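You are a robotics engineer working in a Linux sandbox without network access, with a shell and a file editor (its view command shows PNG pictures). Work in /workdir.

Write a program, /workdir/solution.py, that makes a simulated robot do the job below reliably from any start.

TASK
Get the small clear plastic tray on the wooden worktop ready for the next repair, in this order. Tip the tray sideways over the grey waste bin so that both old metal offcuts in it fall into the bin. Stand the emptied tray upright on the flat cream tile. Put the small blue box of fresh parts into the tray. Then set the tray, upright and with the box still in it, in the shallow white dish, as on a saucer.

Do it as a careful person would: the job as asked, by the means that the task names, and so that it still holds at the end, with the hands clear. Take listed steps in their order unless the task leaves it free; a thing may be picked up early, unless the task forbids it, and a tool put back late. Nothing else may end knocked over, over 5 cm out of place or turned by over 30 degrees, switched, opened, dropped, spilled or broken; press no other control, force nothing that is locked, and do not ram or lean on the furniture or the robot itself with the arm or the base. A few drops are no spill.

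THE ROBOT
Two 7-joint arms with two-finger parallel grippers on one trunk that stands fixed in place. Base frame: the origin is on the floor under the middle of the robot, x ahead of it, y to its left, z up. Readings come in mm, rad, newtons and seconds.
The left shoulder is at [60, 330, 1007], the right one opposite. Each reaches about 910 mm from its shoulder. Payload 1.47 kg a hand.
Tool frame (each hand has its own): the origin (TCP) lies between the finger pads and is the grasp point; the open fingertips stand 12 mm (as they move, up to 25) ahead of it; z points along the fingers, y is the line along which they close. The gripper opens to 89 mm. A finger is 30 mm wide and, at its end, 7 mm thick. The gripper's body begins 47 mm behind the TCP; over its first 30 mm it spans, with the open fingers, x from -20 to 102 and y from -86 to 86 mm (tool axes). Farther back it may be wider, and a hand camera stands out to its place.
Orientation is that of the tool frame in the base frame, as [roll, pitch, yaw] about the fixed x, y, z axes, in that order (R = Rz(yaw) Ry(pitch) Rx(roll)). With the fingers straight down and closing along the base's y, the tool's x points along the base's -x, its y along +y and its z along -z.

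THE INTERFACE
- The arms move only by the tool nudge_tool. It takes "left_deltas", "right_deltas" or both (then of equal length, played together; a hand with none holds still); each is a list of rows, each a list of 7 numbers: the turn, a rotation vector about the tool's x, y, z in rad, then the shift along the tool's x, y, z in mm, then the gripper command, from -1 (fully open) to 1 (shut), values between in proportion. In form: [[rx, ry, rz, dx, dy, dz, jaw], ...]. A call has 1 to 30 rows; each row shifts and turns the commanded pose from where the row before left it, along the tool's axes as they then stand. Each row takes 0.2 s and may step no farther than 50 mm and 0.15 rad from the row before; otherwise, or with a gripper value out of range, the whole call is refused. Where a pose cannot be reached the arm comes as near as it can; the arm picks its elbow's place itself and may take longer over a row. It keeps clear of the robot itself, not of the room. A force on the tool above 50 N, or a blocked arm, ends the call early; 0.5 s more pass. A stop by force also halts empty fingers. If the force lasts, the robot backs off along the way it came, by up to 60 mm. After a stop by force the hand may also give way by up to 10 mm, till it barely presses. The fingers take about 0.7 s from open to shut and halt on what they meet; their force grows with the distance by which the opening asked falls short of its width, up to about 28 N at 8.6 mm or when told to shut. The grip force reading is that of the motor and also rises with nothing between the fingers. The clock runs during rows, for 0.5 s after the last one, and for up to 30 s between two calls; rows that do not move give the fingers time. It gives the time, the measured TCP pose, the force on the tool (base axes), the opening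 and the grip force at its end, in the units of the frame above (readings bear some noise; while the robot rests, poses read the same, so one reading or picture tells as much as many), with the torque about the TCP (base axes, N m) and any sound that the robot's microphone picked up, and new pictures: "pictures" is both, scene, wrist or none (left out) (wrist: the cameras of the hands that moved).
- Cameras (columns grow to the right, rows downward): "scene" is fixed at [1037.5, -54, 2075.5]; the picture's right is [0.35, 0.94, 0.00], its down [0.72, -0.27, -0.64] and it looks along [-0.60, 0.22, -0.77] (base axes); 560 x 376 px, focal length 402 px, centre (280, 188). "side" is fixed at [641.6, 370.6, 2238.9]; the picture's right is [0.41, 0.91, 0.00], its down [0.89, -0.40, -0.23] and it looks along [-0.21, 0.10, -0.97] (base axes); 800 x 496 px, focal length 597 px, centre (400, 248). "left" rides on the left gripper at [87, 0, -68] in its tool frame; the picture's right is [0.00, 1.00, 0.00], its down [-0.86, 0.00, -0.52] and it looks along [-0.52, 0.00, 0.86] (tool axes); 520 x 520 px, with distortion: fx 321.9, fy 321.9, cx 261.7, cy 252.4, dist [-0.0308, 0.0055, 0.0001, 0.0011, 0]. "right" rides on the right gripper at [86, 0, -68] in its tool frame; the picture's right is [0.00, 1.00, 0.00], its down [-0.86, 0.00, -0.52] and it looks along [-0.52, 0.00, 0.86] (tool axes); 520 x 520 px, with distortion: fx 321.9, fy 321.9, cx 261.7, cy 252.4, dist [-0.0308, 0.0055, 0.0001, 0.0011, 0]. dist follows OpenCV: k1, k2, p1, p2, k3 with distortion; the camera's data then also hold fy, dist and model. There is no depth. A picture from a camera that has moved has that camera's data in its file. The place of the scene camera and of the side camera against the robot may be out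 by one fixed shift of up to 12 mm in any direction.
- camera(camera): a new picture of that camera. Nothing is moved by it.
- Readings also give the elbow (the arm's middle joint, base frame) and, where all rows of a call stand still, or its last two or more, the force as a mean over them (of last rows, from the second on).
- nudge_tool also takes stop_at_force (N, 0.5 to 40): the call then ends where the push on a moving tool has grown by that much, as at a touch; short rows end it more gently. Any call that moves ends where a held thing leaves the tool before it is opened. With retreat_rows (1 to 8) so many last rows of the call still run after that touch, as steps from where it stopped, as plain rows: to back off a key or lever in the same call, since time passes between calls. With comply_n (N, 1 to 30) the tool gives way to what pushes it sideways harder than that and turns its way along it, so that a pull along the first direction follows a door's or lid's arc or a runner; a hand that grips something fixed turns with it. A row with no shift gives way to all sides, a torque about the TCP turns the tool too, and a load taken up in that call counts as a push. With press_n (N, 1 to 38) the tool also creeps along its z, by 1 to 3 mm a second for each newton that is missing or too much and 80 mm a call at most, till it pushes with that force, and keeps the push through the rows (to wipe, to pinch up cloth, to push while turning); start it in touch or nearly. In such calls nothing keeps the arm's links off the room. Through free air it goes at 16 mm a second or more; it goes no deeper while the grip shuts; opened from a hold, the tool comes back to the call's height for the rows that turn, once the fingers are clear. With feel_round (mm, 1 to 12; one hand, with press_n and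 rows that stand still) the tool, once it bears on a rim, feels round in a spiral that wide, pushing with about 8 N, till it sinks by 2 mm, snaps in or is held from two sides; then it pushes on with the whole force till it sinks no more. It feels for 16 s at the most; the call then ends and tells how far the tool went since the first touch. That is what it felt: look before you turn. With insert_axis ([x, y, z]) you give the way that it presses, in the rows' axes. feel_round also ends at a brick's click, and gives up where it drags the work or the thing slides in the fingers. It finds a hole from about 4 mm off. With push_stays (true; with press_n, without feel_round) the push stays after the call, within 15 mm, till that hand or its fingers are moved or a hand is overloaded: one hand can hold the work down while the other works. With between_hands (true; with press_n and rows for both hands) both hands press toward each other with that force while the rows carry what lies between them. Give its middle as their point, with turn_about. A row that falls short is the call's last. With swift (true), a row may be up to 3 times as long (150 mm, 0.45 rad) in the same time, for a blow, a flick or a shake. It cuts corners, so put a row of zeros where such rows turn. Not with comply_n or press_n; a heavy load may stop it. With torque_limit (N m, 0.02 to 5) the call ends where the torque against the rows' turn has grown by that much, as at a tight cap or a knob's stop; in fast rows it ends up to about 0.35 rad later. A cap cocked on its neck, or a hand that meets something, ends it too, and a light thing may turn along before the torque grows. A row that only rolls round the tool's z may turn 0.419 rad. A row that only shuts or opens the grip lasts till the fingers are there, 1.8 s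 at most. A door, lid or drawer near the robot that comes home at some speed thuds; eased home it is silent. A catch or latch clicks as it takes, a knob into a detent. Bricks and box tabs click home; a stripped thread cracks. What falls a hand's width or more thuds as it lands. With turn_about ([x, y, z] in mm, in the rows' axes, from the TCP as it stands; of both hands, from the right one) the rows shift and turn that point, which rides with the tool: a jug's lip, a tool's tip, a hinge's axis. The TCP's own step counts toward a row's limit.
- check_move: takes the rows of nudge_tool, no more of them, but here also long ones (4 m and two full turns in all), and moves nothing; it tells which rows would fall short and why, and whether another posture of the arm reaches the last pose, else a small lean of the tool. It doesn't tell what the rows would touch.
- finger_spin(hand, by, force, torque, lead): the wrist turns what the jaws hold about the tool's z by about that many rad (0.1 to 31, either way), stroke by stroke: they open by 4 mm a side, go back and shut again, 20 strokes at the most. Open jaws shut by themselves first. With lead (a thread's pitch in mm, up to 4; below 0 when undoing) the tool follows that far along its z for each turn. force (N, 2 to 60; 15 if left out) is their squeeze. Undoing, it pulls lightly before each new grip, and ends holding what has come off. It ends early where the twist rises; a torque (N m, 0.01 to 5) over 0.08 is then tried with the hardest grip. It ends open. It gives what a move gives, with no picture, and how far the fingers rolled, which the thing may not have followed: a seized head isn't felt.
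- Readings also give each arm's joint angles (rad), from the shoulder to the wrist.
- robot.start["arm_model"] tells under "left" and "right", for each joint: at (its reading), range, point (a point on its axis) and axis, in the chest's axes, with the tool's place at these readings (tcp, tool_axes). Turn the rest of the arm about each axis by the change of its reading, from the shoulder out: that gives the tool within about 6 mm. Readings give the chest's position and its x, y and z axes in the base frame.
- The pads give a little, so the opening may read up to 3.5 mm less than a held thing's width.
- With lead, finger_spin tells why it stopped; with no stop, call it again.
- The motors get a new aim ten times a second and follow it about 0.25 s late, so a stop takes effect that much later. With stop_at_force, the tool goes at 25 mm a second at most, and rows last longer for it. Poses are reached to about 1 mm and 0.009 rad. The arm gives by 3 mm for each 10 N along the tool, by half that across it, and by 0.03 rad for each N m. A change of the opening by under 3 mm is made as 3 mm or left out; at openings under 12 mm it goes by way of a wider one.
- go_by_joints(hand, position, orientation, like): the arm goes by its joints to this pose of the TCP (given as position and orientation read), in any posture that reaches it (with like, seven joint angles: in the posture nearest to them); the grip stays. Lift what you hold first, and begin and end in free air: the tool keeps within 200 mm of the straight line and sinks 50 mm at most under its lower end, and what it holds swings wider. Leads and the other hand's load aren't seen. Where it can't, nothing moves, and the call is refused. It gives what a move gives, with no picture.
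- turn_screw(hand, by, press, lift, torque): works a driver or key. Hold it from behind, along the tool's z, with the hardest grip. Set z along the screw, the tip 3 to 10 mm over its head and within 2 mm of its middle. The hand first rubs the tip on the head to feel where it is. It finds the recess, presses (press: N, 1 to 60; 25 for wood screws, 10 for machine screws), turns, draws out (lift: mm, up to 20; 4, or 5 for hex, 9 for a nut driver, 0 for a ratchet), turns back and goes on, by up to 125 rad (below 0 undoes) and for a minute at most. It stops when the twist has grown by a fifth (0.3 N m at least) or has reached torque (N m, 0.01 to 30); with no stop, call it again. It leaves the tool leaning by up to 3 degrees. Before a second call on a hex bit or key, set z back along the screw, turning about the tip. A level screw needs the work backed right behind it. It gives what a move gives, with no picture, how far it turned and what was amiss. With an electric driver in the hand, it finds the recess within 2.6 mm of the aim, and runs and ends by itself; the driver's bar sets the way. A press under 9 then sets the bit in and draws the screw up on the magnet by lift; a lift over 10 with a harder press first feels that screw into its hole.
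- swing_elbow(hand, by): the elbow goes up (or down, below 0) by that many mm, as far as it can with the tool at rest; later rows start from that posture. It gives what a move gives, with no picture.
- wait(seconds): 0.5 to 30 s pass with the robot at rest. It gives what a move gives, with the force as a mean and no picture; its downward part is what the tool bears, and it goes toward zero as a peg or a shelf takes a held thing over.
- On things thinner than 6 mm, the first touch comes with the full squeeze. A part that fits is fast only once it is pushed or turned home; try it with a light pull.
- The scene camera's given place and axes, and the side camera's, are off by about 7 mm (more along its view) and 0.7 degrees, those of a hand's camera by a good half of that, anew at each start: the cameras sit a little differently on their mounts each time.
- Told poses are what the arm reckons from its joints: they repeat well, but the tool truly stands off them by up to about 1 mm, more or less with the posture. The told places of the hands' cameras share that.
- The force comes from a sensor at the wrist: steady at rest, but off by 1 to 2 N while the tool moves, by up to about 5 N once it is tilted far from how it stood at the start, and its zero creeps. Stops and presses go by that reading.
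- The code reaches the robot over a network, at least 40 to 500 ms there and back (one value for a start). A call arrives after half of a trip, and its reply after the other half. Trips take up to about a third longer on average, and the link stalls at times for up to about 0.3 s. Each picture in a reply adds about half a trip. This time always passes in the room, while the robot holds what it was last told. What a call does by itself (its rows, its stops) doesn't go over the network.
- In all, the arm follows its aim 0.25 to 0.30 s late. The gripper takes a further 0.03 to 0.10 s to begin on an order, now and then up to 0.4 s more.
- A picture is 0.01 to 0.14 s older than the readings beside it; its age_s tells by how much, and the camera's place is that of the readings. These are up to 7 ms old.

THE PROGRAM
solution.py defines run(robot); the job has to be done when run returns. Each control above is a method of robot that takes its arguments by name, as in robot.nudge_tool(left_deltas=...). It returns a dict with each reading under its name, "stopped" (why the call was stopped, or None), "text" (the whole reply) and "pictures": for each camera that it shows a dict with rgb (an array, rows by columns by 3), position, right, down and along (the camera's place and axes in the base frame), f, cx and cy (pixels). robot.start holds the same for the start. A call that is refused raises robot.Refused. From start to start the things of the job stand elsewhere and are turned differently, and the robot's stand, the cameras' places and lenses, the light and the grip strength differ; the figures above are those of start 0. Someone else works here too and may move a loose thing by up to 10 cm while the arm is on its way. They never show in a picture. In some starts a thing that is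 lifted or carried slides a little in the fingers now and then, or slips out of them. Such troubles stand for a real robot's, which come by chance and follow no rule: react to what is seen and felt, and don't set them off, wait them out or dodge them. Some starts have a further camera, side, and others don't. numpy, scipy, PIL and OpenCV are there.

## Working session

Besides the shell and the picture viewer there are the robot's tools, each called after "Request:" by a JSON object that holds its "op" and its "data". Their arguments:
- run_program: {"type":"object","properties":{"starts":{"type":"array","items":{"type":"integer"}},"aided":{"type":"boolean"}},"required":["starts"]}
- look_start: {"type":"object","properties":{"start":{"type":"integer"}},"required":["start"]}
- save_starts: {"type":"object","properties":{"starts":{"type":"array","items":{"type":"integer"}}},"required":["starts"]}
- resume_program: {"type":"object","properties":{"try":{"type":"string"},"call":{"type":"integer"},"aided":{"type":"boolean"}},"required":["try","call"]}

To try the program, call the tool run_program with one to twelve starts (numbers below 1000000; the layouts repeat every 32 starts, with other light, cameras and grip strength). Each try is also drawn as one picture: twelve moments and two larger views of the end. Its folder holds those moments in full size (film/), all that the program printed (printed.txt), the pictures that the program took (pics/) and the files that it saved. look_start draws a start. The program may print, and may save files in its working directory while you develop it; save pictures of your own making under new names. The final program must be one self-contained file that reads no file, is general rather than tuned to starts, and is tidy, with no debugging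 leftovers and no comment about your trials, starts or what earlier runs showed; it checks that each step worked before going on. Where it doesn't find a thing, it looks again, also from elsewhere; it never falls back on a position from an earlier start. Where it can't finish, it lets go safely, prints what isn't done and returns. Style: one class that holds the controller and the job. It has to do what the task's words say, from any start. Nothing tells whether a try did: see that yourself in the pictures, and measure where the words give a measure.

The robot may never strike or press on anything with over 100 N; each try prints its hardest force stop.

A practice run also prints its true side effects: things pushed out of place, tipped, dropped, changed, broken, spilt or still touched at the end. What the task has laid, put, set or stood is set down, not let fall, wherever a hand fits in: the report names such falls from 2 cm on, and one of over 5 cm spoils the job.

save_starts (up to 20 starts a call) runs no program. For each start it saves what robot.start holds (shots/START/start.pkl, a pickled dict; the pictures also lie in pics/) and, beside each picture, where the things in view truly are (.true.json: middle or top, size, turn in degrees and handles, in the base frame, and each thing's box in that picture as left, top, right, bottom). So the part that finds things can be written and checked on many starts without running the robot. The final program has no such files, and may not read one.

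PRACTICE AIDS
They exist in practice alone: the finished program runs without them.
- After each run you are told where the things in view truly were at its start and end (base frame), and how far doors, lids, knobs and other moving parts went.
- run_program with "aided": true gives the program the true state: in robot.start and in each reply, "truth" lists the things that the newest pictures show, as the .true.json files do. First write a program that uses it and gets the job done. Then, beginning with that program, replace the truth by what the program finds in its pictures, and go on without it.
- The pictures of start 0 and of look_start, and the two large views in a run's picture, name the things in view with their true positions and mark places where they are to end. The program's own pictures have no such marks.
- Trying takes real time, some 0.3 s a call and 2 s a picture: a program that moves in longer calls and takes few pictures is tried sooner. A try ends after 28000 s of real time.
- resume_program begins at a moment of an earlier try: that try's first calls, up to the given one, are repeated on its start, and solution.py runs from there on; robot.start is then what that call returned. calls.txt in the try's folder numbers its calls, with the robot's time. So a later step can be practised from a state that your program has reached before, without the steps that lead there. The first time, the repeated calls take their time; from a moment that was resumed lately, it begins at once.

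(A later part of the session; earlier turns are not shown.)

```bash
cd /workdir && cat src/10_head.py src/20_arm.py | head -420
```

```text
"""Empty the parts tray into the bin, stand it on the tile, put the box in it and set it in the dish.

The bench, the bin and the four small things are found by fitting their edges to the pictures. Each
round looks at how they stand, plans the move that is due for whichever hand does it best, makes it
and looks again, so that a thing that has been moved, has slid or has fallen is simply taken anew.

Lengths are in mm and angles in rad. A pose is a 4 x 4 matrix. A thing's own frame lies in the
middle of its foot, with x along its longer side and z upward.
"""
import itertools
from types import SimpleNamespace

import cv2
import numpy as np
from scipy.spatial.transform import Rotation

HANDS = ("left", "right")
OTHER = {"left": "right", "right": "left"}
UP = np.array([0.0, 0.0, 1.0])

# The things of the job: outer sizes, and the wall, floor and corner radius of the two that are hollow.
SIZE = {"dish": (110, 80, 16), "tile": (100, 76, 12), "tray": (85, 60, 18), "box": (47, 47, 34)}
HOLLOW = ("tray", "dish")
WALL, FLOOR, CORNER = 3.0, 4.0, 6.0
# Heights are known better than places, so the fingers may pass this much nearer to a level surface.
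SKIM = 1.5
BIN_HEIGHT, BIN_FOOT, BIN_RIM = 270.0, 95.0, 120.0

# The workbench, as lower and upper corners in its own frame: from the front corner of the
# worktop, x along the front edge and y toward the wall.
WORKTOP_Z = 895.0
WORK_MIDDLE = np.array([420.0, 180.0, 0.0])
FURNITURE = {
    "worktop": ((0, 0, -30), (1500, 620, 0)),
    "cupboard": ((0, 0, -895), (1500, 620, -30)),
    "wall": ((-1500, 620, -895), (1500, 700, 1500)),
    "shelf": ((0, 360, 400), (1500, 620, 427)),
    "stock": ((180, 385, 427), (1500, 620, 485)),
    "cabinet": ((581, 117, 0), (1090, 300, 230)),
    "handles": ((612, 85, 0), (1060, 117, 205)),
}
OVER_WORKTOP = ("cabinet", "handles", "shelf")
# Other things on the worktop are mapped in cells of this size, and taken to be this high.
CELL, CLUTTER_HEIGHT = 4, 26.0
# The robot's own plate, mast and head, in the base frame.
STAND = (((-130, -450, 600), (150, 450, 750)), ((-100, -40, 750), (-20, 40, 1480)), ((-140, -90, 1450), (60, 90, 1700)))


# ---------------------------------------------------------------------------------- geometry

def pose(position=(0, 0, 0), turn=(0, 0, 0)):
    """Poses from positions and rotation vectors; both may be stacked."""
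    position, turn = np.broadcast_arrays(np.asarray(position, float), np.asarray(turn, float))
    result = np.zeros(position.shape[:-1] + (4, 4))
    turns = Rotation.from_rotvec(turn.reshape(-1, 3).copy()).as_matrix()
    result[..., :3, :3] = turns.reshape(position.shape + (3,))
    result[..., :3, 3] = position
    result[..., 3, 3] = 1
    return result


def upright(position, yaw):
    return pose(position, np.multiply.outer(yaw, UP))


def inverse(frame):
    return np.linalg.inv(frame)


def transform(frame, points):
    return np.asarray(points, float) @ np.swapaxes(frame[..., :3, :3], -1, -2) + frame[..., None, :3, 3]


def shifted(frame, offset):
    return pose(offset) @ frame


def turned(frame, turn):
    """The pose turned about its own origin by a rotation vector in base axes."""
    result = pose(turn=turn) @ frame
    result[..., :3, 3] = frame[..., :3, 3]
    return result


def yaw_of(frame):
    return np.arctan2(frame[..., 1, 0], frame[..., 0, 0])


def lean_of(frame):
    return np.arccos(np.clip(frame[..., 2, 2], -1, 1))


def wrap(angle, period=2 * np.pi):
    return (angle + period / 2) % period - period / 2


def length(vectors):
    return np.linalg.norm(vectors, axis=-1)


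def difference(start, end):
    """The shift and the rotation vector, in base axes, that lead from one pose to another."""
    turn = end[..., :3, :3] @ np.swapaxes(start[..., :3, :3], -1, -2)
    vector = Rotation.from_matrix(turn.reshape(-1, 3, 3)).as_rotvec().reshape(turn.shape[:-1])
    return end[..., :3, 3] - start[..., :3, 3], vector


def partway(start, end, share):
    shift, turn = difference(start, end)
    return shifted(turned(start, share * turn), share * shift)


def near(first, second, shift, turn):
    offset, vector = difference(first, second)
    return length(offset) < shift and length(vector) < turn


def grid(*axes):
    return np.stack(np.meshgrid(*axes, indexing="ij"), -1).reshape(-1, len(axes))


def solid(frame, low, high, kind="block"):
    """A block, an open-topped block ("hollow") or the bin's cone ("bin"), between two corners."""
    low, high = np.asarray(low, float), np.asarray(high, float)
    centre = frame @ pose((low + high) / 2)
    return SimpleNamespace(frame=centre, back=inverse(centre), half=(high - low) / 2, kind=kind)


def thing_solid(name, frame):
    if name == "bin":
        return solid(frame, (-BIN_RIM, -BIN_RIM, 0), (BIN_RIM, BIN_RIM, BIN_HEIGHT), "bin")
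    x, y, z = SIZE[name]
    return solid(frame, (-x / 2, -y / 2, 0), (x / 2, y / 2, z), "hollow" if name in HOLLOW else "block")


def distance(solids, points):
    """The distance of each point from the nearest solid; negative within one."""
    flat = np.ascontiguousarray(np.reshape(points, (-1, 3)).T, np.float32)
    nearest = np.full(flat.shape[1], 1e4, np.float32)
    for body in solids:
        back, half = body.back.astype(np.float32), body.half.astype(np.float32)
        local = back[:3, :3] @ flat + back[:3, 3:]
        beyond = np.abs(local) - half[:, None]
        if body.kind == "map":
            cells = np.clip(local[:2] / CELL + 0.5, 0, np.array(body.field.shape)[:, None] - 1).astype(int)
            beyond = np.stack([body.field[cells[0], cells[1]], beyond[2]])
        if body.kind == "bin":
            flare = np.clip(local[2] / half[2] + 1, 0, 2) * (BIN_RIM - BIN_FOOT) / 2
            beyond = np.stack([np.abs(np.hypot(local[0], local[1]) - BIN_FOOT - flare + 5) - 5, beyond[2]])
        gap = np.sqrt((np.maximum(beyond, 0) ** 2).sum(0)) + np.minimum(beyond.max(0), 0)
        if body.kind == "hollow":
            above_floor = local[2] + half[2] - FLOOR + SKIM
            from_wall = np.hypot(np.maximum(-beyond[:2].max(0) - WALL, 0), np.maximum(beyond[2], 0))
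            inside = beyond[:2].max(0) < -WALL
            gap = np.where(inside, np.minimum(above_floor, from_wall), gap)
        np.minimum(nearest, gap, out=nearest)
    return nearest.reshape(np.shape(points)[:-1])


def entry(low, high, start, rays):
    """How far along each ray it enters the block between two corners; infinite where it misses."""
    enter, leave = 0, np.inf
    for axis in range(3):
        rate = 1 / (rays[..., axis] + 1e-9)
        first, second = (low[axis] - start[..., axis]) * rate, (high[axis] - start[..., axis]) * rate
        enter, leave = np.maximum(enter, np.minimum(first, second)), np.minimum(leave, np.maximum(first, second))
    return np.where(enter < leave, enter, np.inf)


def hidden(solids, eye, points):
    """Which points a solid hides from the eye."""
    result = np.zeros(np.shape(points)[:-1], bool)
    for body in solids:
        start = transform(body.back, [eye])[0]
        rays = transform(body.back, points) - start
        if body.kind == "bin":
            for share in np.linspace(0, 1, 12):
                along = ((2 * share - 1) * body.half[2] - start[2]) / (rays[..., 2] + 1e-9)
                radius = length(start[:2] + along[..., None] * rays[..., :2])
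                result |= (radius < BIN_FOOT + share * (BIN_RIM - BIN_FOOT) + 5) & (along > 0) & (along < 0.99)
        else:
            result |= entry(-body.half, body.half, start, rays) < 1 - 2 / length(rays)
    return result


# ----------------------------------------------------------------------------- arm and hand

GAP_OPEN = 88.8
# Chains of spheres over the right arm's links, from the shoulder with all joints at zero:
# (joint that carries it, radius, points). The left arm is its mirror image.
LINKS = (
    (0, 52, ((0, 0, -200), (0, 0, 0))),
    (1, 45, ((0, 75, 0), (0, 75, 110), (0, 0, 110), (0, 0, 180))),
    (2, 44, ((20, 15, 230), (52, 35, 293), (52, -60, 293))),
    (3, 44, ((15, -70, 335), (-25, -72, 378), (-25, 0, 378), (-25, 0, 480))),
    (4, 39, ((-25, -25, 515), (-25, -55, 560), (-25, -52, 635))),
    (5, 41, ((-25, 15, 635), (-101, 0, 632), (-101, 0, 700))),
    (5, 38, ((-60, 3, 655), (-60, 3, 656))),
    (5, 25, ((-118, 0, 618), (-118, 0, 619))),
)
# Spheres (x, y, z, radius) over the hand's body and camera, in the tool frame.
PALM = np.array([(90, 0, -78, 21), (60, 0, -103, 9), (-37, 0, -89, 22), (-37, 0, -107, 22), (0, 0, -165, 39),
                 (5, 0, -69, 25)] + [(x, side * y, z, radius) for side in (-1, 1) for x, y, z, radius in (
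                     (5, 27, -70, 25), (-10, 40, -57, 10), (20, 40, -57, 10), (2, 18, -100, 33),
                     (0, 11, -133, 37), (0, 45, -158, 12))], float)
# Spheres over a finger, from the middle of its pad's end.
FINGER = np.array([(x, 3.5, -3, 3.5) for x in (-12, 0, 12)]
                  + [(x, 6, z, 6) for x in (-9.5, 9.5) for z in (-14, -26, -38)] + [(0, 6, -50, 13)], float)
# Joint ranges narrower than the arm's own keep it off the stretched and the folded postures.
EASY_LOW = np.array([-2.9, -1.6, -2.9, 0.35, -2.9, -1.3, -2.9])
EASY_HIGH = np.array([2.9, 1.6, 2.9, 2.52, 2.9, 2.7, 2.9])


def fingertip(gap):
    """How far the fingertips stand ahead of the TCP: the fingers swing on 55 mm links."""
    return np.sqrt(55 ** 2 - (gap / 2 - 9) ** 2) - 30


def hand_spheres(gaps):
    """Spheres (x, y, z, radius) over the whole hand in the tool frame, for each of the finger gaps."""
    gaps = np.asarray(gaps, float)
    finger = FINGER + np.column_stack([0 * gaps, gaps / 2, fingertip(gaps), 0 * gaps])[:, None]
    known = (0, 13, 45, 71, 89)
    knuckle = np.column_stack([0 * gaps, np.interp(gaps, known, (43, 50, 62, 71, 76)),
                               np.interp(gaps, known, (-43, -44, -48, -57, -65)), 0 * gaps + 10])[:, None]
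    finger = np.concatenate([finger, knuckle, (knuckle + finger[:, -1:]) / 2], 1)
    return np.concatenate([np.tile(PALM, (len(gaps), 1, 1)), finger, finger * (1, -1, 1, 1)], 1)


def hand_solids(tool, gap):
    """Blocks around what the hand's camera sees of the hand."""
    tip, blocks = fingertip(gap), [((-20, -55, -150), (31, 55, -45))]
    for low, high in (((-16.5, gap / 2 - 1, tip - 50), (16.5, gap / 2 + 14, tip + 1.5)),
                      ((-14, gap / 2 - 6, -85), (14, gap / 2 + 45, tip - 40))):
        blocks += [(low, high), ((low[0], -high[1], low[2]), (high[0], -low[1], high[2]))]
    return [solid(tool, *block) for block in blocks]


def tool_pose(reading, hand):
    return pose(reading[hand + "_position"], Rotation.from_euler("xyz", reading[hand + "_orientation"]).as_rotvec())


def camera_pose(picture):
    axes = np.column_stack([picture["right"], picture["down"], picture["along"]])
    return pose(picture["position"], Rotation.from_matrix(axes).as_rotvec())


def make_arm(start, hand):
    """The arm's joint axes, tool and body spheres in the base frame, with all joints at zero."""
    model = start["arm_model"][hand]
    chest = pose(start["chest position"])
    chest[:3, :3] = np.transpose(start["chest axes"])
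    axes = np.array(model["axis"]) @ chest[:3, :3].T
    arm = SimpleNamespace(hand=hand, axes=axes / length(axes)[:, None], points=transform(chest, model["point"]))
    undo = link_poses(arm, -np.array([model["at"]]))[0]
    arm.axes = (undo[:, :3, :3] @ arm.axes[..., None])[..., 0]
    arm.points = transform(undo, arm.points[:, None])[:, 0]
    tool_turn = Rotation.from_matrix(np.transpose(model["tool_axes"])).as_rotvec()
    arm.tool = undo[6] @ chest @ pose(model["tcp"], tool_turn)
    mirror = (1, -1 if hand == "left" else 1, 1)
    spheres = []
    for joint, radius, chain in LINKS:
        chain = np.array(chain) * mirror + arm.points[0]
        spheres.append((joint, *chain[0], radius))
        for first, last in zip(chain, chain[1:]):
            number = int(round(length(last - first) / 42))
            spheres += [(joint, *point, radius) for point in np.linspace(first, last, number + 1)[1:]]
    spheres = np.array(spheres)
    arm.carrier, arm.centres, arm.radii = spheres[:, 0].astype(int), spheres[:, 1:4], spheres[:, 4]
    arm.rest = np.array(start[hand + "_joint angles"])
    arm.visited = [arm.rest]
    arm.camera = inverse(tool_pose(start, hand)) @ camera_pose(start["pictures"][hand])
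    return arm


def link_poses(arm, joints):
    """For each posture, the motions that take the seven links there from where they are with all joints at zero."""
    links = np.zeros((len(joints), 7, 4, 4))
    cross = np.cross(np.eye(3), arm.axes[:, None])
    sine, cosine = np.sin(joints)[..., None, None], np.cos(joints)[..., None, None]
    links[..., :3, :3] = np.eye(3) + sine * cross + (1 - cosine) * (cross @ cross)
    links[..., :3, 3] = arm.points - (links[..., :3, :3] * arm.points[:, None]).sum(-1)
    links[..., 3, 3] = 1
    for joint in range(1, 7):
        links[:, joint] = links[:, joint - 1] @ links[:, joint]
    return links


def arm_centres(arm, links):
    return np.concatenate([transform(links[:, joint], arm.centres[arm.carrier == joint]) for joint in range(6)], 1)


def same_posture(arm, first, second):
    centres = arm_centres(arm, link_poses(arm, np.array([first, second])))
    return length(centres[0] - centres[1]).max() < 35 and np.abs(first - second)[4:].max() < 0.5


def solve_joints(arm, goals, joints, rounds):
    """Least joint motion toward the tool poses, as the arm itself moves; and which were reached."""
    for last in np.arange(rounds + 1) == rounds:
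        links = link_poses(arm, joints)
        tools = links[:, 6] @ arm.tool
        twist = np.cross(tools[:, :3, :3], goals[..., :3, :3], axis=-2).sum(-1) / 2
        error = np.concatenate([(goals[..., :3, 3] - tools[:, :3, 3]) / 300, twist], 1)
        if last:
            facing = (tools[:, :3, :3] * goals[..., :3, :3]).sum((1, 2)) > 2
            return joints, facing & (length(error) < 0.004)
        axes = (links[..., :3, :3] * arm.axes[:, None]).sum(-1)
        pivots = (links[..., :3, :3] * arm.points[:, None]).sum(-1) + links[..., :3, 3]
        columns = np.concatenate([np.cross(axes, tools[:, None, :3, 3] - pivots) / 300, axes], 2)
        damping = np.eye(6) * (1e-4 + 0.02 * length(error) ** 2)[:, None, None]
        step = (columns @ np.linalg.solve(np.swapaxes(columns, 1, 2) @ columns + damping, error[..., None]))[..., 0]
        step *= np.minimum(1, 0.5 / (np.abs(step).max(1, keepdims=True) + 1e-9))
        joints = np.clip(joints + step, EASY_LOW, EASY_HIGH)


def rows_through(start, goals, step):
    """Rows without their gripper command that lead through the poses, starting and ending gently."""
    poses = np.array([start, *goals])
    shifts, turns = difference(poses[:-1], poses[1:])
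    marks = np.concatenate([[0], np.cumsum(np.maximum(length(shifts), 300 * length(turns)) / step + 1e-6)])
    speeds = np.ones(int(marks[-1]) + 2)
    speeds[[0, -1]] = 0.5
    places = np.concatenate([[0], np.cumsum(speeds)]) * marks[-1] / speeds.sum()
    legs = np.clip(np.searchsorted(marks, places) - 1, 0, len(goals) - 1)
    shares = ((places - marks[legs]) / np.diff(marks)[legs])[:, None]
    poses = shifted(turned(poses[legs], shares * turns[legs]), shares * shifts[legs])
    shifts, turns = difference(np.eye(4), inverse(poses[:-1]) @ poses[1:])
    return np.hstack([turns, shifts])


def arm_solids(arm, joints):
    """Blocks around an arm that stands still."""
    links = link_poses(arm, np.array([joints]))
    hand = hand_spheres([GAP_OPEN])[0]
    centres = np.concatenate([arm_centres(arm, links)[0], transform(links[0, 6] @ arm.tool, hand[:, :3])])
    radii = np.concatenate([arm.radii, hand[:, 3]])[:, None]
    groups = np.concatenate([arm.carrier, np.full(len(hand), 6)])
    return [solid(np.eye(4), (centres - radii)[part].min(0), (centres + radii)[part].max(0))
            for part in (groups <= 1, (groups == 2) | (groups == 3), (groups == 4) | (groups == 5), groups == 6)]


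# ---------------------------------------------------------------------------------- planning
#
# Ways of moving are weighed many at a time. A set of plans is a dict of arrays with one row for
# each plan: its joints, tool pose, finger gap and cost so far, the poses it has passed ("path"),
# and, where it has to do with a thing, the tool's pose in that thing's frame ("grip").
#
# Room is the distance from obstacles, stretched for the parts that are meant to work near
# small things, so that one limit serves for the arm, the hand and the fingers.

ABOVE, RELEASE = 42.0, 9.0
# How high over a thing's foot the fingertips hold it; on the box they stay over the tray's rim.
TIPS = {"tray": 2.0, "dish": 3.0, "box": 17.0}
# Grips across a thing's width: how far back from its middle, the opening on the way in, and the cost.
# A thing is best balanced when taken at its middle, but for a pour the tray is taken nearer to one end.
SPANS = {"pour": ((14, 76, 0),), "tray": ((0, 76, 0), (7, 76, 0.6), (14, 76, 1.8)), "box": ((0, 76, 0), (11, 62, 4))}
# How far over its place a thing may be let go where the fingers have no room to open lower down.
DROPS = np.array([0.0, 13.0])
POUR_TILTS = np.radians((0, 45, 90, 130))


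def choose(plans, index):
    return {key: value[index] for key, value in plans.items()}


def count(plans):
    return len(plans["cost"])


def repeat(plans, times):
    return choose(plans, np.repeat(np.arange(count(plans)), times))


def cheapest(plans, number, per=None, each=3):
    """The cheapest plans; with per, only so many of those that share that field's value."""
    plans = choose(plans, np.argsort(plans["cost"]))
    if per and count(plans):
        order = np.argsort(plans[per], kind="stable")
        rank = np.arange(len(order)) - np.searchsorted(plans[per][order], plans[per][order])
        plans = choose(plans, np.sort(order[rank < each]))
    return choose(plans, slice(number))


def promising(plans, number, random):
    """A draw of so many plans that favours the cheap ones but keeps their variety."""
    return choose(plans, np.argsort(plans["cost"] - random.gumbel(0, 1.5, count(plans)))[:number])


def refine(attempt, plans, knobs, random, budget):
    """The cheapest results of attempt(plans), which reads so many numbers from -1 to 1 in their field "knobs".

    The knobs are set at random first, and then to values near those that did well.
    """
    sources = np.resize(np.argsort(plans["cost"]), 2 * budget * bool(count(plans)))
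    settings, best = random.uniform(-1, 1, (len(sources), knobs)), None
    for spread in (0.3, 0.15, None):
        results = attempt({**choose(plans, sources), "knobs": settings, "source": sources})
        best = results if best is None else {key: np.concatenate([best[key], results[key]]) for key in best}
        best = cheapest(best, budget, "source")
        if not spread or not count(best):
            return best
        parents = np.resize(np.arange(min(count(best), 25)), budget // 2)
        sources = best["source"][parents]
        settings = np.clip(best["knobs"][parents] + random.normal(0, spread, (len(parents), knobs)), -1, 1)


def hand_room(world, tools, gaps, grips=None, held=None):
    """The room around the hand, and around what it holds, at each of the tool poses."""
    centres, radii = transform(tools, hand_spheres(gaps)[..., :3]), hand_spheres([0])[0, :, 3]
    stretch = np.where(radii < 7, 6.0, 2.5)
    if held:
        x, y, z = SIZE[held]
        corners = grid(np.linspace(2 - x / 2, x / 2 - 2, 4), np.linspace(2 - y / 2, y / 2 - 2, 3), (7, z - 2))
        centres = np.concatenate([centres, transform(tools @ inverse(grips), corners)], 1)
        radii, stretch = np.append(radii, np.full(len(corners), 2)), np.append(stretch, np.full(len(corners), 6))
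    tall, low = (distance(solids, centres) - radii for solids in (world.tall, world.low))
    return (stretch * np.minimum(tall / 2, low)).min(1)
```

```bash
cd /workdir && cat src/10_head.py src/20_arm.py | tail -n +421; cat src/40_steps.py
```

```text
def room(arm, world, joints, gaps, grips=None, held=None):
    """The room around the whole arm in each of the postures, from the world and from itself."""
    links = link_poses(arm, joints)
    tools, centres = links[:, 6] @ arm.tool, arm_centres(arm, links)
    moving = arm.carrier >= 2
    tall, low = (distance(solids, centres[:, moving]) - arm.radii[moving] for solids in (world.tall, world.low))
    palm = np.vstack([PALM[:6], (0, 0, -10, 60)])
    others = arm.carrier <= 3
    own = length(transform(tools, palm[:, :3])[:, :, None] - centres[:, None, others]) - palm[:, 3:] - arm.radii[others]
    camera = length(transform(tools, palm[:1, :3]) - centres[:, arm.carrier == 4]) - palm[0, 3] - 39
    return np.minimum.reduce([tall.min(1), 1.5 * low.min(1), own.min((1, 2)) - 15, camera.min(1),
                              hand_room(world, tools, gaps, grips, held)])


def strain(joints, space):
    """What it costs to stand so near to obstacles and to the ends of the joints' ranges."""
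    slack = np.minimum(joints - EASY_LOW, EASY_HIGH - joints).min(1)
    return (20 / np.maximum(space, 1)) ** 2 + 1.5 * ramp(slack, 0.35, 0)


def in_range(arm, tools):
    return length(tools[:, :3, 3] - 247 * tools[:, :3, 2] - arm.points[0]) < 720


def find_postures(arm, world, plans, random):
    """The plans with joints that put the tool at its pose clear of everything, in several postures each."""
    plans = choose(plans, in_range(arm, plans["tool"]))
    plans = choose(plans, hand_room(world, plans["tool"], plans["gap"]) > world.least)
    plans = repeat(plans, min(700 // max(count(plans), 1) + 6, 60))
    seeds = random.normal((0, 0.3, 0, 1.6, 0, 0.7, 0), (0.6, 0.4, 0.6, 0.4, 1.0, 0.8, 1.5), (count(plans), 7))
    toward = plans["tool"][:, :3, 3] - arm.points[0]
    seeds[:, 0] += np.arctan2(toward[:, 1], toward[:, 0]) * arm.axes[0, 2]
    plans["joints"], reached = solve_joints(arm, plans["tool"], np.clip(seeds, EASY_LOW, EASY_HIGH), 22)
    plans = choose(plans, reached)
    space = room(arm, world, plans["joints"], plans["gap"])
    plans["worst"] = strain(plans["joints"], space)
    plans["cost"] = plans["cost"] + plans["worst"] + 0.1 * (plans["joints"][:, [0, 2, 4]] ** 2).sum(1)
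    plans["path"] = plans["tool"][:, None]
    return choose(plans, space > world.least)


def follow(arm, world, plans, goals, held=None):
    """The plans that can go on straight to their goal poses, as they stand there.

    What is held should stay over the worktop, where a fall does least harm.
    """
    goals = np.broadcast_to(goals, plans["tool"].shape)
    shift, turn = difference(plans["tool"], goals)
    steps = np.ceil(np.maximum(length(shift) / 22, length(turn) / 0.1) + 1e-6)
    joints, worst, risk = plans["joints"].copy(), np.zeros(count(plans)), np.zeros(count(plans))
    alive = np.ones(count(plans), bool)
    for step in itertools.count(1):
        on = np.flatnonzero(alive & (steps >= step))
        if not len(on):
            break
        share = (step / steps[on])[:, None]
        tools = shifted(turned(plans["tool"][on], share * turn[on]), share * shift[on])
        moved, reached = solve_joints(arm, tools, joints[on], 3)
        space = room(arm, world, moved, plans["gap"][on], plans["grip"][on], held)
        jump = np.abs(moved - joints[on]).max(1)
        worst[on] = np.maximum(worst[on], strain(moved, space) + 3 * ramp(jump, 0.15, 0.4))
        alive[on], joints[on] = reached & (space > world.least) & (jump < 0.4), moved
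        if held:
            x, y, _ = transform(inverse(world.bench), tools[:, :3, 3]).T
            risk[on] += 0.25 * ramp(np.minimum(x, y), 45, -15)
    cost = plans["cost"] + np.maximum(worst - plans["worst"], 0) + 0.1 * worst + 0.02 * steps + risk
    worst = np.maximum(worst, plans["worst"])
    path = np.concatenate([plans["path"], goals[:, None]], 1)
    return choose({**plans, "joints": joints, "tool": goals, "cost": cost, "worst": worst, "path": path}, alive)


def travel(arm, world, plans, key, held):
    """The plans that can reach the poses in their field key, over a point that their first four knobs set."""
    shift, turn = difference(plans["tool"], plans[key])
    knobs = plans["knobs"]
    share = np.clip(0.5 - shift[:, 2:] / 400 + 0.5 * knobs[:, :1], 0, 1)
    offset = share * shift + 110 * knobs[:, 1:4] * np.abs(knobs[:, 1:4])
    offset[:, 2] = np.maximum(shift[:, 2], 0) + 70 * knobs[:, 3] ** 3
    plans = follow(arm, world, plans, shifted(turned(plans["tool"], share * turn), offset), held)
    return follow(arm, world, plans, plans[key], held)


def grips_for(name, pour):
    """Tool poses on a thing, and their gaps.

    The tool leans within the plane of the gripped faces. A thing is taken across its width or,
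    if it is hollow, by pinching a wall.
    """
    x, y, _ = SIZE[name]
    holds = []
    for turn in range(4):
        heading, width = turn * np.pi / 2, (y, x)[turn % 2]
        if width < 70:
            ahead = np.array([np.cos(heading), np.sin(heading)])
            holds += [(heading, -back * ahead, width, gap, cost) for back, gap, cost in SPANS["pour" if pour else name]]
        if name in HOLLOW:
            wall = np.array([-np.sin(heading), np.cos(heading)]) * (width - WALL) / 2
            holds += [(heading, side * wall, WALL, 16, 3) for side in (-1, 1)]
    rows = []
    for (heading, place, width, gap, cost), lean in itertools.product(holds, np.radians(np.arange(-20, 71, 10))):
        grip = upright((*place, 0), heading) @ pose(turn=(0, -lean, 0)) @ pose(turn=(np.pi, 0, 0))
        contact = (-15 * np.clip(lean / 0.5, -1, 1), 0, fingertip(width) - 5)
        grip[:2, 3] -= (grip[:3, :3] @ contact)[:2]
        tips = FLOOR + 1.5 if width == WALL else TIPS[name]
        grip[2, 3] = tips + fingertip(width) * np.cos(lean) + 15 * abs(np.sin(lean))
        rows.append((grip, width, gap, cost + (lean - 0.45) ** 2 + (lean < -0.1)))
    grips, widths, gaps, costs = (np.array(column, float) for column in zip(*rows))
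    return {"grip": grips, "width": widths, "gap": gaps, "cost": costs}


def twisted(grips, skews, widths):
    """The grips turned about the upright through their fingertips."""
    tips = grips @ pose(np.multiply.outer(fingertip(widths) - 5, UP))
    return turned(tips, np.multiply.outer(skews, UP)) @ inverse(tips) @ grips


def drawn_back(tools, back):
    return tools @ pose(np.multiply.outer(-back, UP))


def skewed(grips, skews):
    """Each grip at each of these angles to the thing. Closing takes up most of a small angle."""
    grips = repeat(grips, len(skews))
    skews, pinched = np.resize(skews, count(grips)), grips["width"] == WALL
    small = np.abs(skews) < 0.5
    grips["open"] = twisted(grips["grip"], skews, grips["width"])
    grips["grip"] = twisted(grips["grip"], skews * np.where(small, 0.35, 1) * ~pinched, grips["width"])
    grips["gap"] = np.clip(grips["width"] + 14 + 30 * np.abs(skews), grips["gap"], 86)
    grips["cost"], grips["kind"] = grips["cost"] + 8 * np.abs(skews), np.arange(len(skews))
    return choose(grips, small | ~pinched)


def room_to_open(world, tools, widths):
    return np.minimum(hand_room(world, tools, widths), hand_room(world, tools, widths + RELEASE))


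def plan_ends(arm, world, plans, spots):
    """Each plan with each of the spots, (pose, cost), at which its hand could let the thing go."""
    plans = repeat(plans, len(spots) * len(DROPS))
    plans["spot"], drops = np.arange(count(plans)) // len(DROPS) % len(spots), np.resize(DROPS, count(plans))
    frames, costs = (np.array(column)[plans["spot"]] for column in zip(*spots))
    plans["place"], plans["end"] = frames, shifted(frames @ plans["grip"], np.outer(drops, UP))
    fits = in_range(arm, plans["end"])
    fits[fits] = room_to_open(world, plans["end"][fits], plans["width"][fits]) > world.least
    plans["cost"] = plans["cost"] + costs + drops / 5
    return choose(plans, fits & ~((drops > 0) & np.roll(fits, 1)))


def in_sight(arm, tools, points):
    """Which of the points the hand's camera has in its picture, clear of the open fingers."""
    local = transform(inverse(tools), points)
    ahead = transform(inverse(arm.camera), local)
    framed = (np.abs(ahead[..., :2]).max(-1) < 0.7 * ahead[..., 2]) & (length(ahead) < 600)
    return framed & ~hidden(hand_solids(np.eye(4), GAP_OPEN), arm.camera[:3, 3], local)


def in_sight_past(arm, tools, points, grips, held):
    """The same for a hand that holds a thing."""
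    x, y, z = SIZE[held]
    eyes = (grips @ arm.camera)[:, None, :3, 3]
    rays = transform(grips @ inverse(tools), points) - eyes
    return in_sight(arm, tools, points) & (entry((-x / 2, -y / 2, 0), (x / 2, y / 2, z), eyes, rays) > 1)


def plan_reach(arm, world, grips, frame, random):
    """Plans that stand at a grip on the thing. Their path leads back out, to where the approach begins."""
    plans = find_postures(arm, world, {**grips, "tool": frame @ grips["open"]}, random)
    plans = repeat(promising(plans, 150, random), 2)
    plans["gripping"] = plans["joints"]
    plans["origin"], plans["back"] = np.arange(count(plans)) // 2, np.resize((90.0, 25.0), count(plans))
    plans["cost"] = plans["cost"] - plans["back"] / 100
    plans = follow(arm, world, plans, shifted(plans["tool"], ABOVE * UP))
    plans = follow(arm, world, plans, drawn_back(plans["tool"], plans["back"]))
    plans = cheapest(plans, 150, "origin", 1)
    return {**plans, "origin": np.arange(count(plans))}


def plan_lift(arm, world, reaches, step):
    """The same plans with the thing gripped and lifted."""
    plans = {**reaches, "joints": reaches["gripping"], "tool": reaches["path"][:, 0], "gap": reaches["width"],
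             "path": reaches["path"][:, :1]}
    plans = follow(arm, world, plans, shifted(plans["tool"], step.lift * UP))
    return follow(arm, world, plans, shifted(plans["tool"], step.lift / 2 * UP), step.name)


def plan_set_down(arm, world, plans, step, spots, random, budget):
    """The plans that can carry the held thing to one of the spots and lower it there.

    They pause on the way, where the thing leaves the camera a view of its place.
    """
    def attempt(plans):
        plans["look"] = plans["above"] = shifted(plans["place"] @ plans["grip"], step.lift * UP)
        if step.host:
            plans["look"] = shifted(plans["above"], (plans["knobs"][:, 4:] + UP) * (80, 80, 50))
            points = transform(plans["place"], grid((-45, 0, 45), (-35, 0, 35), [0]))
            shown = in_sight_past(arm, plans["look"], points, plans["grip"], step.name)
            plans["cost"] = plans["cost"] + 4 * ramp(shown.mean(1), 0.6, 0)
        plans = travel(arm, world, choose(plans, in_range(arm, plans["look"])), "look", step.name)
        for key in ("above", "end"):
            plans = follow(arm, world, plans, plans[key], step.name)
        return plans

    return refine(attempt, promising(plan_ends(arm, world, plans, spots), 2 * budget, random), 7, random, budget)


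def plan_pour(arm, world, plans, bin_frame, random, budget):
    """The plans that can bring the tray over the bin, tip it over sideways and right it again.

    Held across its width, it tips toward a corner away from the hand, so that the offcuts fall
    clear of the fingers. A pinched wall is the shallower hold, and costs more.
    """
    def attempt(plans):
        grips, pinched = plans["grip"], plans["width"] < 2 * WALL
        roll, first, last, x, y, rise, lift = plans["knobs"][:, 4:].T
        side = np.where(pinched, -np.sign((grips[:, :2, 3] * grips[:, :2, 1]).sum(1)), np.sign(roll))
        aside = side * (0.7 + np.abs(roll) * (0.3 + 0.6 * pinched))
        spout = np.arctan2(grips[:, 1, 1], grips[:, 0, 1]) + np.pi / 2 - aside
        lips = np.column_stack([40 * np.cos(spout), 36 * np.sin(spout), 0 * spout + SIZE["tray"][2]])
        tipped = pose(turn=np.outer(POUR_TILTS, (0, 1, 0))) @ (inverse(upright(lips, spout)) @ grips)[:, None]
        first = bearing + 1.1 * first - yaw_of(tipped[:, 0])
        last = bearing + 1.1 * last - np.arctan2(tipped[:, -1, 1, 2], tipped[:, -1, 0, 2])
        share = POUR_TILTS / POUR_TILTS[-1]
        heights = BIN_HEIGHT + np.outer(65 + 30 * lift, 1 - share) + np.outer(90 + 80 * rise, share)
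        places = bin_frame[:3, 3] + 25 * np.column_stack([x, y, 0 * x])[:, None] + heights[..., None] * UP
        plans["pour"] = upright(places, first[:, None] + np.outer(wrap(last - first), share)) @ tipped
        plans["level"], full = plans["pour"][:, 0], plans["pour"][:, -1]
        plans["cost"] = plans["cost"] + rise + 0.3 * np.hypot(x, y) + 2.5 * pinched
        plans = choose(plans, in_range(arm, plans["level"]) & in_range(arm, full))
        space = hand_room(world, plans["pour"][:, -1], plans["gap"], plans["grip"], "tray")
        plans = travel(arm, world, choose(plans, space > 2 * world.least), "level", "tray")
        for stage in (1, 2, 3, 2, 1, 0):
            plans = follow(arm, world, plans, plans["pour"][:, stage], "tray")
        return plans

    bearing = np.arctan2(*(bin_frame[:3, 3] - arm.points[0])[1::-1])
    return refine(attempt, plans, 11, random, budget)


def plan_look(arm, world, points, weights, random):
    """Plans whose camera looks down on the points, cheaper for the weight of those that it shows."""
    number = 250
    targets = random.choice(points, number, p=weights / weights.sum())
    aims = pose(targets, random.normal(0, 0.3, (number, 3)) * (1, 1, 0))
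    cameras = aims @ upright((0, 0, 0), random.uniform(-np.pi, np.pi, number)) @ pose(turn=(np.pi - 0.2, 0, 0))
    tools = drawn_back(cameras, random.uniform(280, 480, number)) @ inverse(arm.camera)
    plans = {"tool": tools, "gap": np.full(number, GAP_OPEN), "cost": np.zeros(number)}
    plans = promising(find_postures(arm, world, plans, random), 100, random)
    plans["shown"] = in_sight(arm, plans["tool"], points)
    for shown, camera in zip(plans["shown"], plans["tool"] @ arm.camera):
        shown &= ~hidden(world.tall, camera[:3, 3], points)
    plans["cost"] = plans["cost"] - 20 * plans["shown"] @ weights / weights.sum()
    return cheapest(plans, 1)


def plan_route(arm, world, start, goal, gap, random):
    """Postures that lead from start to goal by straight moves of the joints, or None.

    Free routes are grown from both ends toward earlier and random postures until two of them meet.
    """
    def effort(first, last):
        return np.abs(last - first) @ (1, 1, 0.5, 0.7, 0.3, 0.3, 0.15)

    def clearance(postures):
        return room(arm, world, postures, np.full(len(postures), gap))

    def extend(routes):
        ends = np.array([postures[-1] for _, postures in routes])
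        nearest = effort(ends, vias[:, None]).argmin(1)
        space = clearance(np.linspace(ends[nearest], vias, 24, axis=1).reshape(-1, 7)).reshape(len(vias), -1)
        costs = effort(ends[nearest], vias) + ((30 / np.maximum(space, 1)) ** 2).mean(1)
        costs[space.min(1) <= least] = np.inf
        return [(routes[index][0] + cost, routes[index][1] + [via]) for index, cost, via in zip(nearest, costs, vias)]

    least = min(2 * world.least, clearance(np.array([start, goal])).min() - 2)
    outward, homeward, vias = [(0, [start])], [(0, [goal])], goal[None]
    for _ in range(14):
        out, home = extend(outward), extend(homeward)
        best = np.argmin([first[0] + second[0] for first, second in zip(out, home)])
        if out[best][0] + home[best][0] < np.inf:
            return out[best][1][1:] + home[best][1][-2::-1]
        outward += [route for route in out if route[0] < np.inf]
        homeward += [route for route in home if route[0] < np.inf]
        between = start + np.clip(random.uniform(-0.3, 1.3, (300, 1)), 0, 1) * (goal - start)
        beside = [random.choice([postures[-1] for _, postures in routes], 100) for routes in (outward, homeward)]
        vias = np.concatenate([between, *beside])
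        vias += random.normal((0, -1, 0, 0, 0, 0, 0), 1.2, vias.shape) * random.uniform(0.05, 0.5, (len(vias), 1))
        vias = np.vstack([arm.visited[-60:], random.permutation(np.clip(vias, EASY_LOW, EASY_HIGH))])
        vias = np.vstack([goal, vias[clearance(vias) > least + world.least][:250]])
    return None


# ------------------------------------------------------------------------------------- steps

# What each thing may stand on or in.
HOSTS = {"tray": ("tile", "dish"), "box": ("tray",)}
# Angles between the fingers and a thing's sides, in the order in which they are tried.
SQUARE = ((0.0,),)
ASKEW = ((0.0,), (-0.2, 0.2), (-0.4, 0.4, -0.6, 0.6, np.pi / 4))
# Costs of a move: one that needs no easing, one worth a detour, and one that can't be made.
EASY, HARD, HOPELESS = 5.0, 9.0, 30.0
# A hold that reaches no deeper than this below the tray's rim is too weak to tip it by.
LAST_DEPTH = 5.0
ROUNDS, MOST_POURS = 16, 4
# How far the dish may be moved and turned to make room for the hand.
DISH_SHIFT = (38, np.radians(22))
# The ways in which the tray may be turned on the tile, and the box's places along the tray.
TILE_YAWS = np.arange(12) * np.pi / 6
BOX_OFFSETS = (-10, 0, 10)


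def seat(name):
    """Where in its own frame a thing bears another."""
    return pose((FLOOR if name in HOLLOW else SIZE[name][2]) * UP)


def lies_in(things, name, host):
    """Whether the one thing stands in or on the other."""
    if name not in things or host not in things:
        return False
    x, y, z = (inverse(things[host] @ seat(host)) @ things[name])[:3, 3]
    return abs(x) < SIZE[host][0] / 2 and abs(y) < SIZE[host][1] / 2 and abs(z) < 2


def host_of(things, name):
    return next((host for host in HOSTS.get(name, ()) if lies_in(things, name, host)), None)


def bearer_of(things, name):
    """What a thing stands in or on, or else the nearest of its hosts if it lies aslant."""
    hosts = [host for host in HOSTS.get(name, ()) if host in things and lean_of(things[name]) > ASLANT]
    nearest = min(hosts, key=lambda host: length((things[host] - things[name])[:3, 3]), default=None)
    return host_of(things, name) or nearest


def riders(things, name):
    """What stands on a thing, and what on that."""
    return [rider for other in HOSTS if host_of(things, other) == name for rider in (other, *riders(things, other))]


def stacked(things):
    """The things with each one that seems to stand within its host's footprint put onto that host."""
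    for name, hosts in HOSTS.items():
        for host in hosts if name in things else ():
            raised = things[name] @ seat(host)
            if lies_in({**things, name: raised}, name, host):
                things = after(things, name, raised)
    return things


def after(things, name, frame):
    """The things as they will stand when this one has gone there, with what it bears."""
    borne = {rider: frame @ inverse(things[name]) @ things[rider] for rider in riders(things, name)}
    return {**things, name: frame, **borne}


def make_step(name, host, places, skews=SQUARE, pour=False):
    """A thing's move to one of several places, (pose, cost) each: on its host, or else in the base frame."""
    places = [place for place in places if place[1] < min(cost for _, cost in places) + HOPELESS / 2]
    least = min(cost for _, cost in places)
    return SimpleNamespace(name=name, host=host, places=[(frame, cost - least) for frame, cost in places],
                           skews=skews, pour=pour, lift=8.0 if name == "dish" else ABOVE)


def spots_of(step, things):
    base = things[step.host] @ seat(step.host) if step.host else np.eye(4)
    return [(base @ frame, cost) for frame, cost in step.places]


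def tile_step(costs, **details):
    places = [(upright((0, 0, 0), yaw), cost) for yaw, cost in zip(TILE_YAWS, costs)]
    return make_step("tray", "tile", places, **details)


def box_step(costs):
    places = [(upright((x, 0, 0), turn * np.pi / 2), cost + abs(x) / 30)
              for x, cost in zip(BOX_OFFSETS, costs) for turn in range(4)]
    return make_step("box", "tray", places, ASKEW)


def dish_step():
    places = [(upright((x, y, 0), yaw), abs(x) / 10 + abs(y)) for x, y in ((0, 0), (-5.5, 0), (5.5, 0), (0, -3), (0, 3))
              for yaw in (0, np.pi)]
    return make_step("tray", "dish", places)
```

```bash
cd /workdir && cat src/50_job.py
```

```text
# ----------------------------------------------------------------------------------- the job

class TrayJob:
    """Drives the robot through the job and keeps what it knows of the bench."""

    def __init__(self, robot):
        self.robot = robot
        self.reading = robot.start
        self.random = np.random.default_rng(0)
        self.arms = {hand: make_arm(robot.start, hand) for hand in HANDS}
        self.jaws = dict.fromkeys(HANDS, -1.0)
        self.camera_shifts = {}
        self.bench = None
        self.overviews = []
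        self.things = {}
        self.votes = 0
        self.clutter = []
        self.last_seen = {}
        self.unchecked = set()
        self.held = self.handled = None
        self.thuds = self.pours = 0
        self.emptied = self.stood = False
        self.shifted = []

    # ------------------------------------------------------------------------------- moving

    def call(self, control, **arguments):
        reply = getattr(self.robot, control)(**arguments)
        if "left_position" in reply:
            self.reading = reply
        self.thuds += (reply.get("heard") or "").count("thud")
        return reply

    def tool(self, hand):
        return tool_pose(self.reading, hand)

    def joints(self, hand):
        return np.array(self.reading[hand + "_joint angles"])

    def gap(self, hand):
        return self.reading[hand + "_finger_gap"]

    def move(self, hand, goals, step=30.0, **options):
        """Goes straight from pose to pose, at most so many mm a row. Tells why it was stopped, if it was."""
        rows = [[*row, self.jaws[hand]] for row in rows_through(self.tool(hand), goals, step).tolist()]
        for first in range(0, len(rows), 30):
            stopped = self.call("nudge_tool", **{hand + "_deltas": rows[first:first + 30]}, **options)["stopped"]
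            if stopped:
                return stopped
        return None

    def settle(self, hand, goal):
        """Moves the short way to the pose and takes up what is left of the arm's lag."""
        for _ in range(3):
            shift, turn = difference(self.tool(hand), goal)
            if length(shift) < 0.8 and length(turn) < 0.012 or self.move(hand, [goal], 20):
                return

    def set_gap(self, hand, gap):
        self.jaws[hand] = float(np.clip(1 - 2 * gap / GAP_OPEN, -1, 1))
        self.call("nudge_tool", **{hand + "_deltas": [[0, 0, 0, 0, 0, 0, self.jaws[hand]]] * 2})

    def go_to_posture(self, hand, goal):
        """Brings the empty hand to a posture by its joints, round all that is in the way."""
        arm = self.arms[hand]
        for _ in range(4):
            if same_posture(arm, self.joints(hand), goal):
                return True
            start = self.joints(hand)
            route = plan_route(arm, self.world(hand, self.things), start, goal, self.gap(hand), self.random)
            try:
                for first, last in zip([start, *route], route) if route else ():
                    parts = int(np.ceil(np.abs((last - first) * (1, 1, 1, 1, 0.7, 0.7, 0.5)).max() / 0.5))
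                    for posture in np.linspace(first, last, parts + 1)[1:]:
                        tool = link_poses(arm, posture[None])[0, 6] @ arm.tool
                        angles = Rotation.from_matrix(tool[:3, :3]).as_euler("xyz")
                        self.call("go_by_joints", hand=hand, position=tool[:3, 3].tolist(),
                                  orientation=angles.tolist(), like=posture.tolist())
                        arm.visited.append(posture)
            except self.robot.Refused:
                continue
        return same_posture(arm, self.joints(hand), goal)

    def rest(self, hand):
        if not self.go_to_posture(hand, self.arms[hand].rest):
            raise RuntimeError(f"the {hand} arm finds no way back to its rest")

    def back_off(self, hand):
        """Lifts the empty hand out from among the things and draws it back as far as there is room."""
        if self.tool(hand)[2, 3] < WORKTOP_Z + 75:
            self.move(hand, [shifted(self.tool(hand), ABOVE * UP)], 10)
        for back in (110, 60, 20):
            goal = drawn_back(self.tool(hand), back)
            if goal[2, 3] < WORKTOP_Z + 220 and self.can_follow(hand, [goal]):
                self.move(hand, [goal])
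                return

    # ----------------------------------------------------------------------------- planning

    def world(self, hand, things, carried=None, least=10.0):
        """What one arm has to keep clear of: the tall things widely, the low ones narrowly."""
        other = self.arms[OTHER[hand]]
        tall = furniture(self.bench, [name for name in FURNITURE if name != "worktop"])
        tall += [thing_solid("bin", things["bin"]), *arm_solids(other, other.rest)]
        tall += [solid(np.eye(4), *part) for part in STAND]
        gone = (carried, *riders(things, carried)) if carried else ()
        low = furniture(shifted(self.bench, -SKIM * UP), ["worktop"])
        low += [thing_solid(name, shifted(things[name], -SKIM * UP * (name == "tile")))
                for name in SIZE if name in things and name not in gone]
        return SimpleNamespace(tall=tall, low=low + self.clutter, least=least, bench=self.bench)

    def standing(self, hand, grip, width):
        """The one plan that stands where the arm is now."""
        tool = self.tool(hand)
        fields = {"joints": self.joints(hand), "tool": tool, "path": tool[None], "grip": grip, "gap": width,
                  "width": width, "cost": 0.0, "worst": 0.0, "origin": 0}
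        return {key: np.array([value]) for key, value in fields.items()}

    def can_follow(self, hand, goals):
        grip, held = (self.held.grip, self.held.name) if self.held else (np.eye(4), None)
        plans, world = self.standing(hand, grip, self.gap(hand)), self.world(hand, self.things, held, 2.0)
        for goal in goals:
            plans = follow(self.arms[hand], world, plans, goal, held)
        return count(plans) > 0

    def plan_step(self, step, things, least=10.0):
        """The cheapest way for either hand to do the step, with the least cost for each of its places."""
        spots = spots_of(step, things)
        best = SimpleNamespace(step=step, hand=None, cost=HOPELESS, costs=np.full(len(spots), HOPELESS))
        for skews, (hand, arm) in itertools.product(step.skews, self.arms.items()):
            if best.cost < EASY and skews[0]:
                break
            world = self.world(hand, things, step.name, least)
            grips = skewed(grips_for(step.name, step.pour), skews)
            grips = choose(grips, np.isin(grips["kind"], plan_ends(arm, world, grips, spots)["kind"]))
            reaches = plan_reach(arm, self.world(hand, things, None, least), grips, things[step.name], self.random)
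            plans = plan_lift(arm, world, reaches, step)
            if step.pour:
                plans = cheapest(plan_pour(arm, world, plans, things["bin"], self.random, 600), 20, "origin", 1)
            plans = plan_set_down(arm, world, plans, step, spots, self.random, 200)
            np.minimum.at(best.costs, plans["spot"], plans["cost"])
            if count(plans) and plans["cost"][0] < best.cost:
                best.hand, best.cost, best.reach = hand, plans["cost"][0], choose(reaches, plans["origin"][0])
        return best

    def cost_into_dish(self, things):
        """What it will cost to bring the tray into the dish when things stand so."""
        return self.plan_step(dish_step(), things).cost

    def costs_from_tile(self, things):
        """What it will cost to bring the tray into the dish from each of its places on the tile."""
        costs = HOPELESS
        for yaw in (0, np.pi):
            tray = things["dish"] @ upright((0, 0, FLOOR + 9), yaw) @ pose((4, 0, 0))
            done = {**things, "tray": tray, "box": tray @ pose((max(BOX_OFFSETS), 0, FLOOR))}
            costs = np.minimum(costs, self.plan_step(tile_step(0 * TILE_YAWS), done).costs)
        return np.minimum(costs, np.roll(costs, len(costs) // 2))

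    def free_places(self, name):
        """Poses near a thing at which it would stand on the worktop clear of all else."""
        frame, (x, y, _) = self.things[name], SIZE[name]
        reach, turn = DISH_SHIFT if name == "dish" else (250, np.pi)
        offsets = self.random.uniform(-1, 1, (400, 3)) * (reach, reach, turn)
        offsets = offsets[length(offsets[:, :2]) < reach]
        frames = upright((offsets + frame[:3, 3]) * (1, 1, 0) + WORKTOP_Z * UP, yaw_of(frame) + offsets[:, 2])
        feet = transform(frames, grid(np.linspace(-x, x, 7) / 2, np.linspace(-y, y, 5) / 2, [8]))
        world = self.world(HANDS[0], self.things, name)
        clear = distance(world.tall + world.low[1:], feet).min(1) > 3 + reach / 20
        return frames[clear & (distance(furniture(self.bench, ["cupboard"]), feet - 200 * UP).max(1) < -10)]

    def plan_shift(self, name, rate):
        """A way to move a thing to a free place where rate(things) is low. Its cost includes that rate."""
        good = []
        for _ in range(4):
            frames = self.free_places(name)[:60]
            places = [(frame, 0) for frame in frames]
            costs = self.plan_step(make_step(name, None, places, skews=ASKEW), self.things).costs if places else []
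            for index in np.argsort(costs):
                if costs[index] < HOPELESS and sum(cost < EASY for _, cost in good) < 4:
                    good.append((frames[index], rate(after(self.things, name, frames[index]))))
            if sum(cost < HARD for _, cost in good) >= 2:
                break
        good = [place for place in good if place[1] < HOPELESS]
        if not good:
            return SimpleNamespace(hand=None, cost=HOPELESS)
        way = self.plan_step(make_step(name, None, good, skews=ASKEW), self.things)
        way.cost += min(cost for _, cost in good)
        return way

    def plan_eased(self, step):
        """The way to do the step or, where that is hard, a way to move its thing to a handier place first."""
        way = self.plan_step(step, self.things)
        for _ in range(3):
            if way.cost > HARD:
                way = min(way, self.plan_step(step, self.things), key=lambda way: way.cost)
        if way.cost > (2 * HARD if self.shifted[-1:] == [step.name] else HARD):
            shift = self.plan_shift(step.name, lambda things: self.plan_step(step, things).cost)
            if shift.cost + 1 < way.cost:
                return shift
        return way if way.hand else self.plan_step(step, self.things, 4.0)

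    def plan_next(self):
        """The next thing to move, and how."""
        things = self.things
        if not (self.stood and (lies_in(things, "tray", "tile") or lies_in(things, "box", "tray"))):
            costs = self.costs_from_tile(things)
            way = self.plan_dish_shift(costs.min(), lambda things: self.costs_from_tile(things).min())
            return way or self.plan_eased(tile_step(costs + 2 * np.abs(np.sin(TILE_YAWS)), pour=not self.emptied))
        way = None
        if lies_in(things, "box", "tray"):
            way = self.plan_eased(dish_step())
            way = self.plan_dish_shift(way.cost - EASY, self.cost_into_dish) or way
            if way.hand:
                return way
        # The box goes, or goes anew, where it leaves the fingers room to take the tray to the dish.
        costs = [self.cost_into_dish({**things, "box": things["tray"] @ pose((x, 0, FLOOR))}) for x in BOX_OFFSETS]
        return way if way and min(costs) >= HOPELESS else self.plan_eased(box_step(costs))

    def plan_dish_shift(self, cost, rate):
        """A way to draw the dish a little out of a corner where it is hard to reach, if that helps."""
        if cost > EASY and "dish" not in self.shifted:
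            shift = self.plan_shift("dish", rate)
            if shift.cost + 1 < cost:
                return shift
        return None

    def plan_carry(self, step, lift=0.0):
        """A way to do the rest of the step with what the hand holds, once it has risen so far, or None."""
        held, arm = self.held, self.arms[self.held.hand]
        for least, budget in ((10.0, 400), (10.0, 1500), (4.0, 1500)):
            world = self.world(held.hand, self.things, held.name, least)
            plans = self.standing(held.hand, held.grip, held.width)
            plans["tool"] = shifted(plans["tool"], lift * UP)
            plans["joints"], _ = solve_joints(arm, plans["tool"], plans["joints"], 6)
            if step.pour and not self.emptied:
                plans = cheapest(plan_pour(arm, world, plans, self.things["bin"], self.random, budget), 20)
            plans = plan_set_down(arm, world, plans, step, spots_of(step, self.things), self.random, budget)
            if count(plans):
                return choose(plans, 0)
        return None
```

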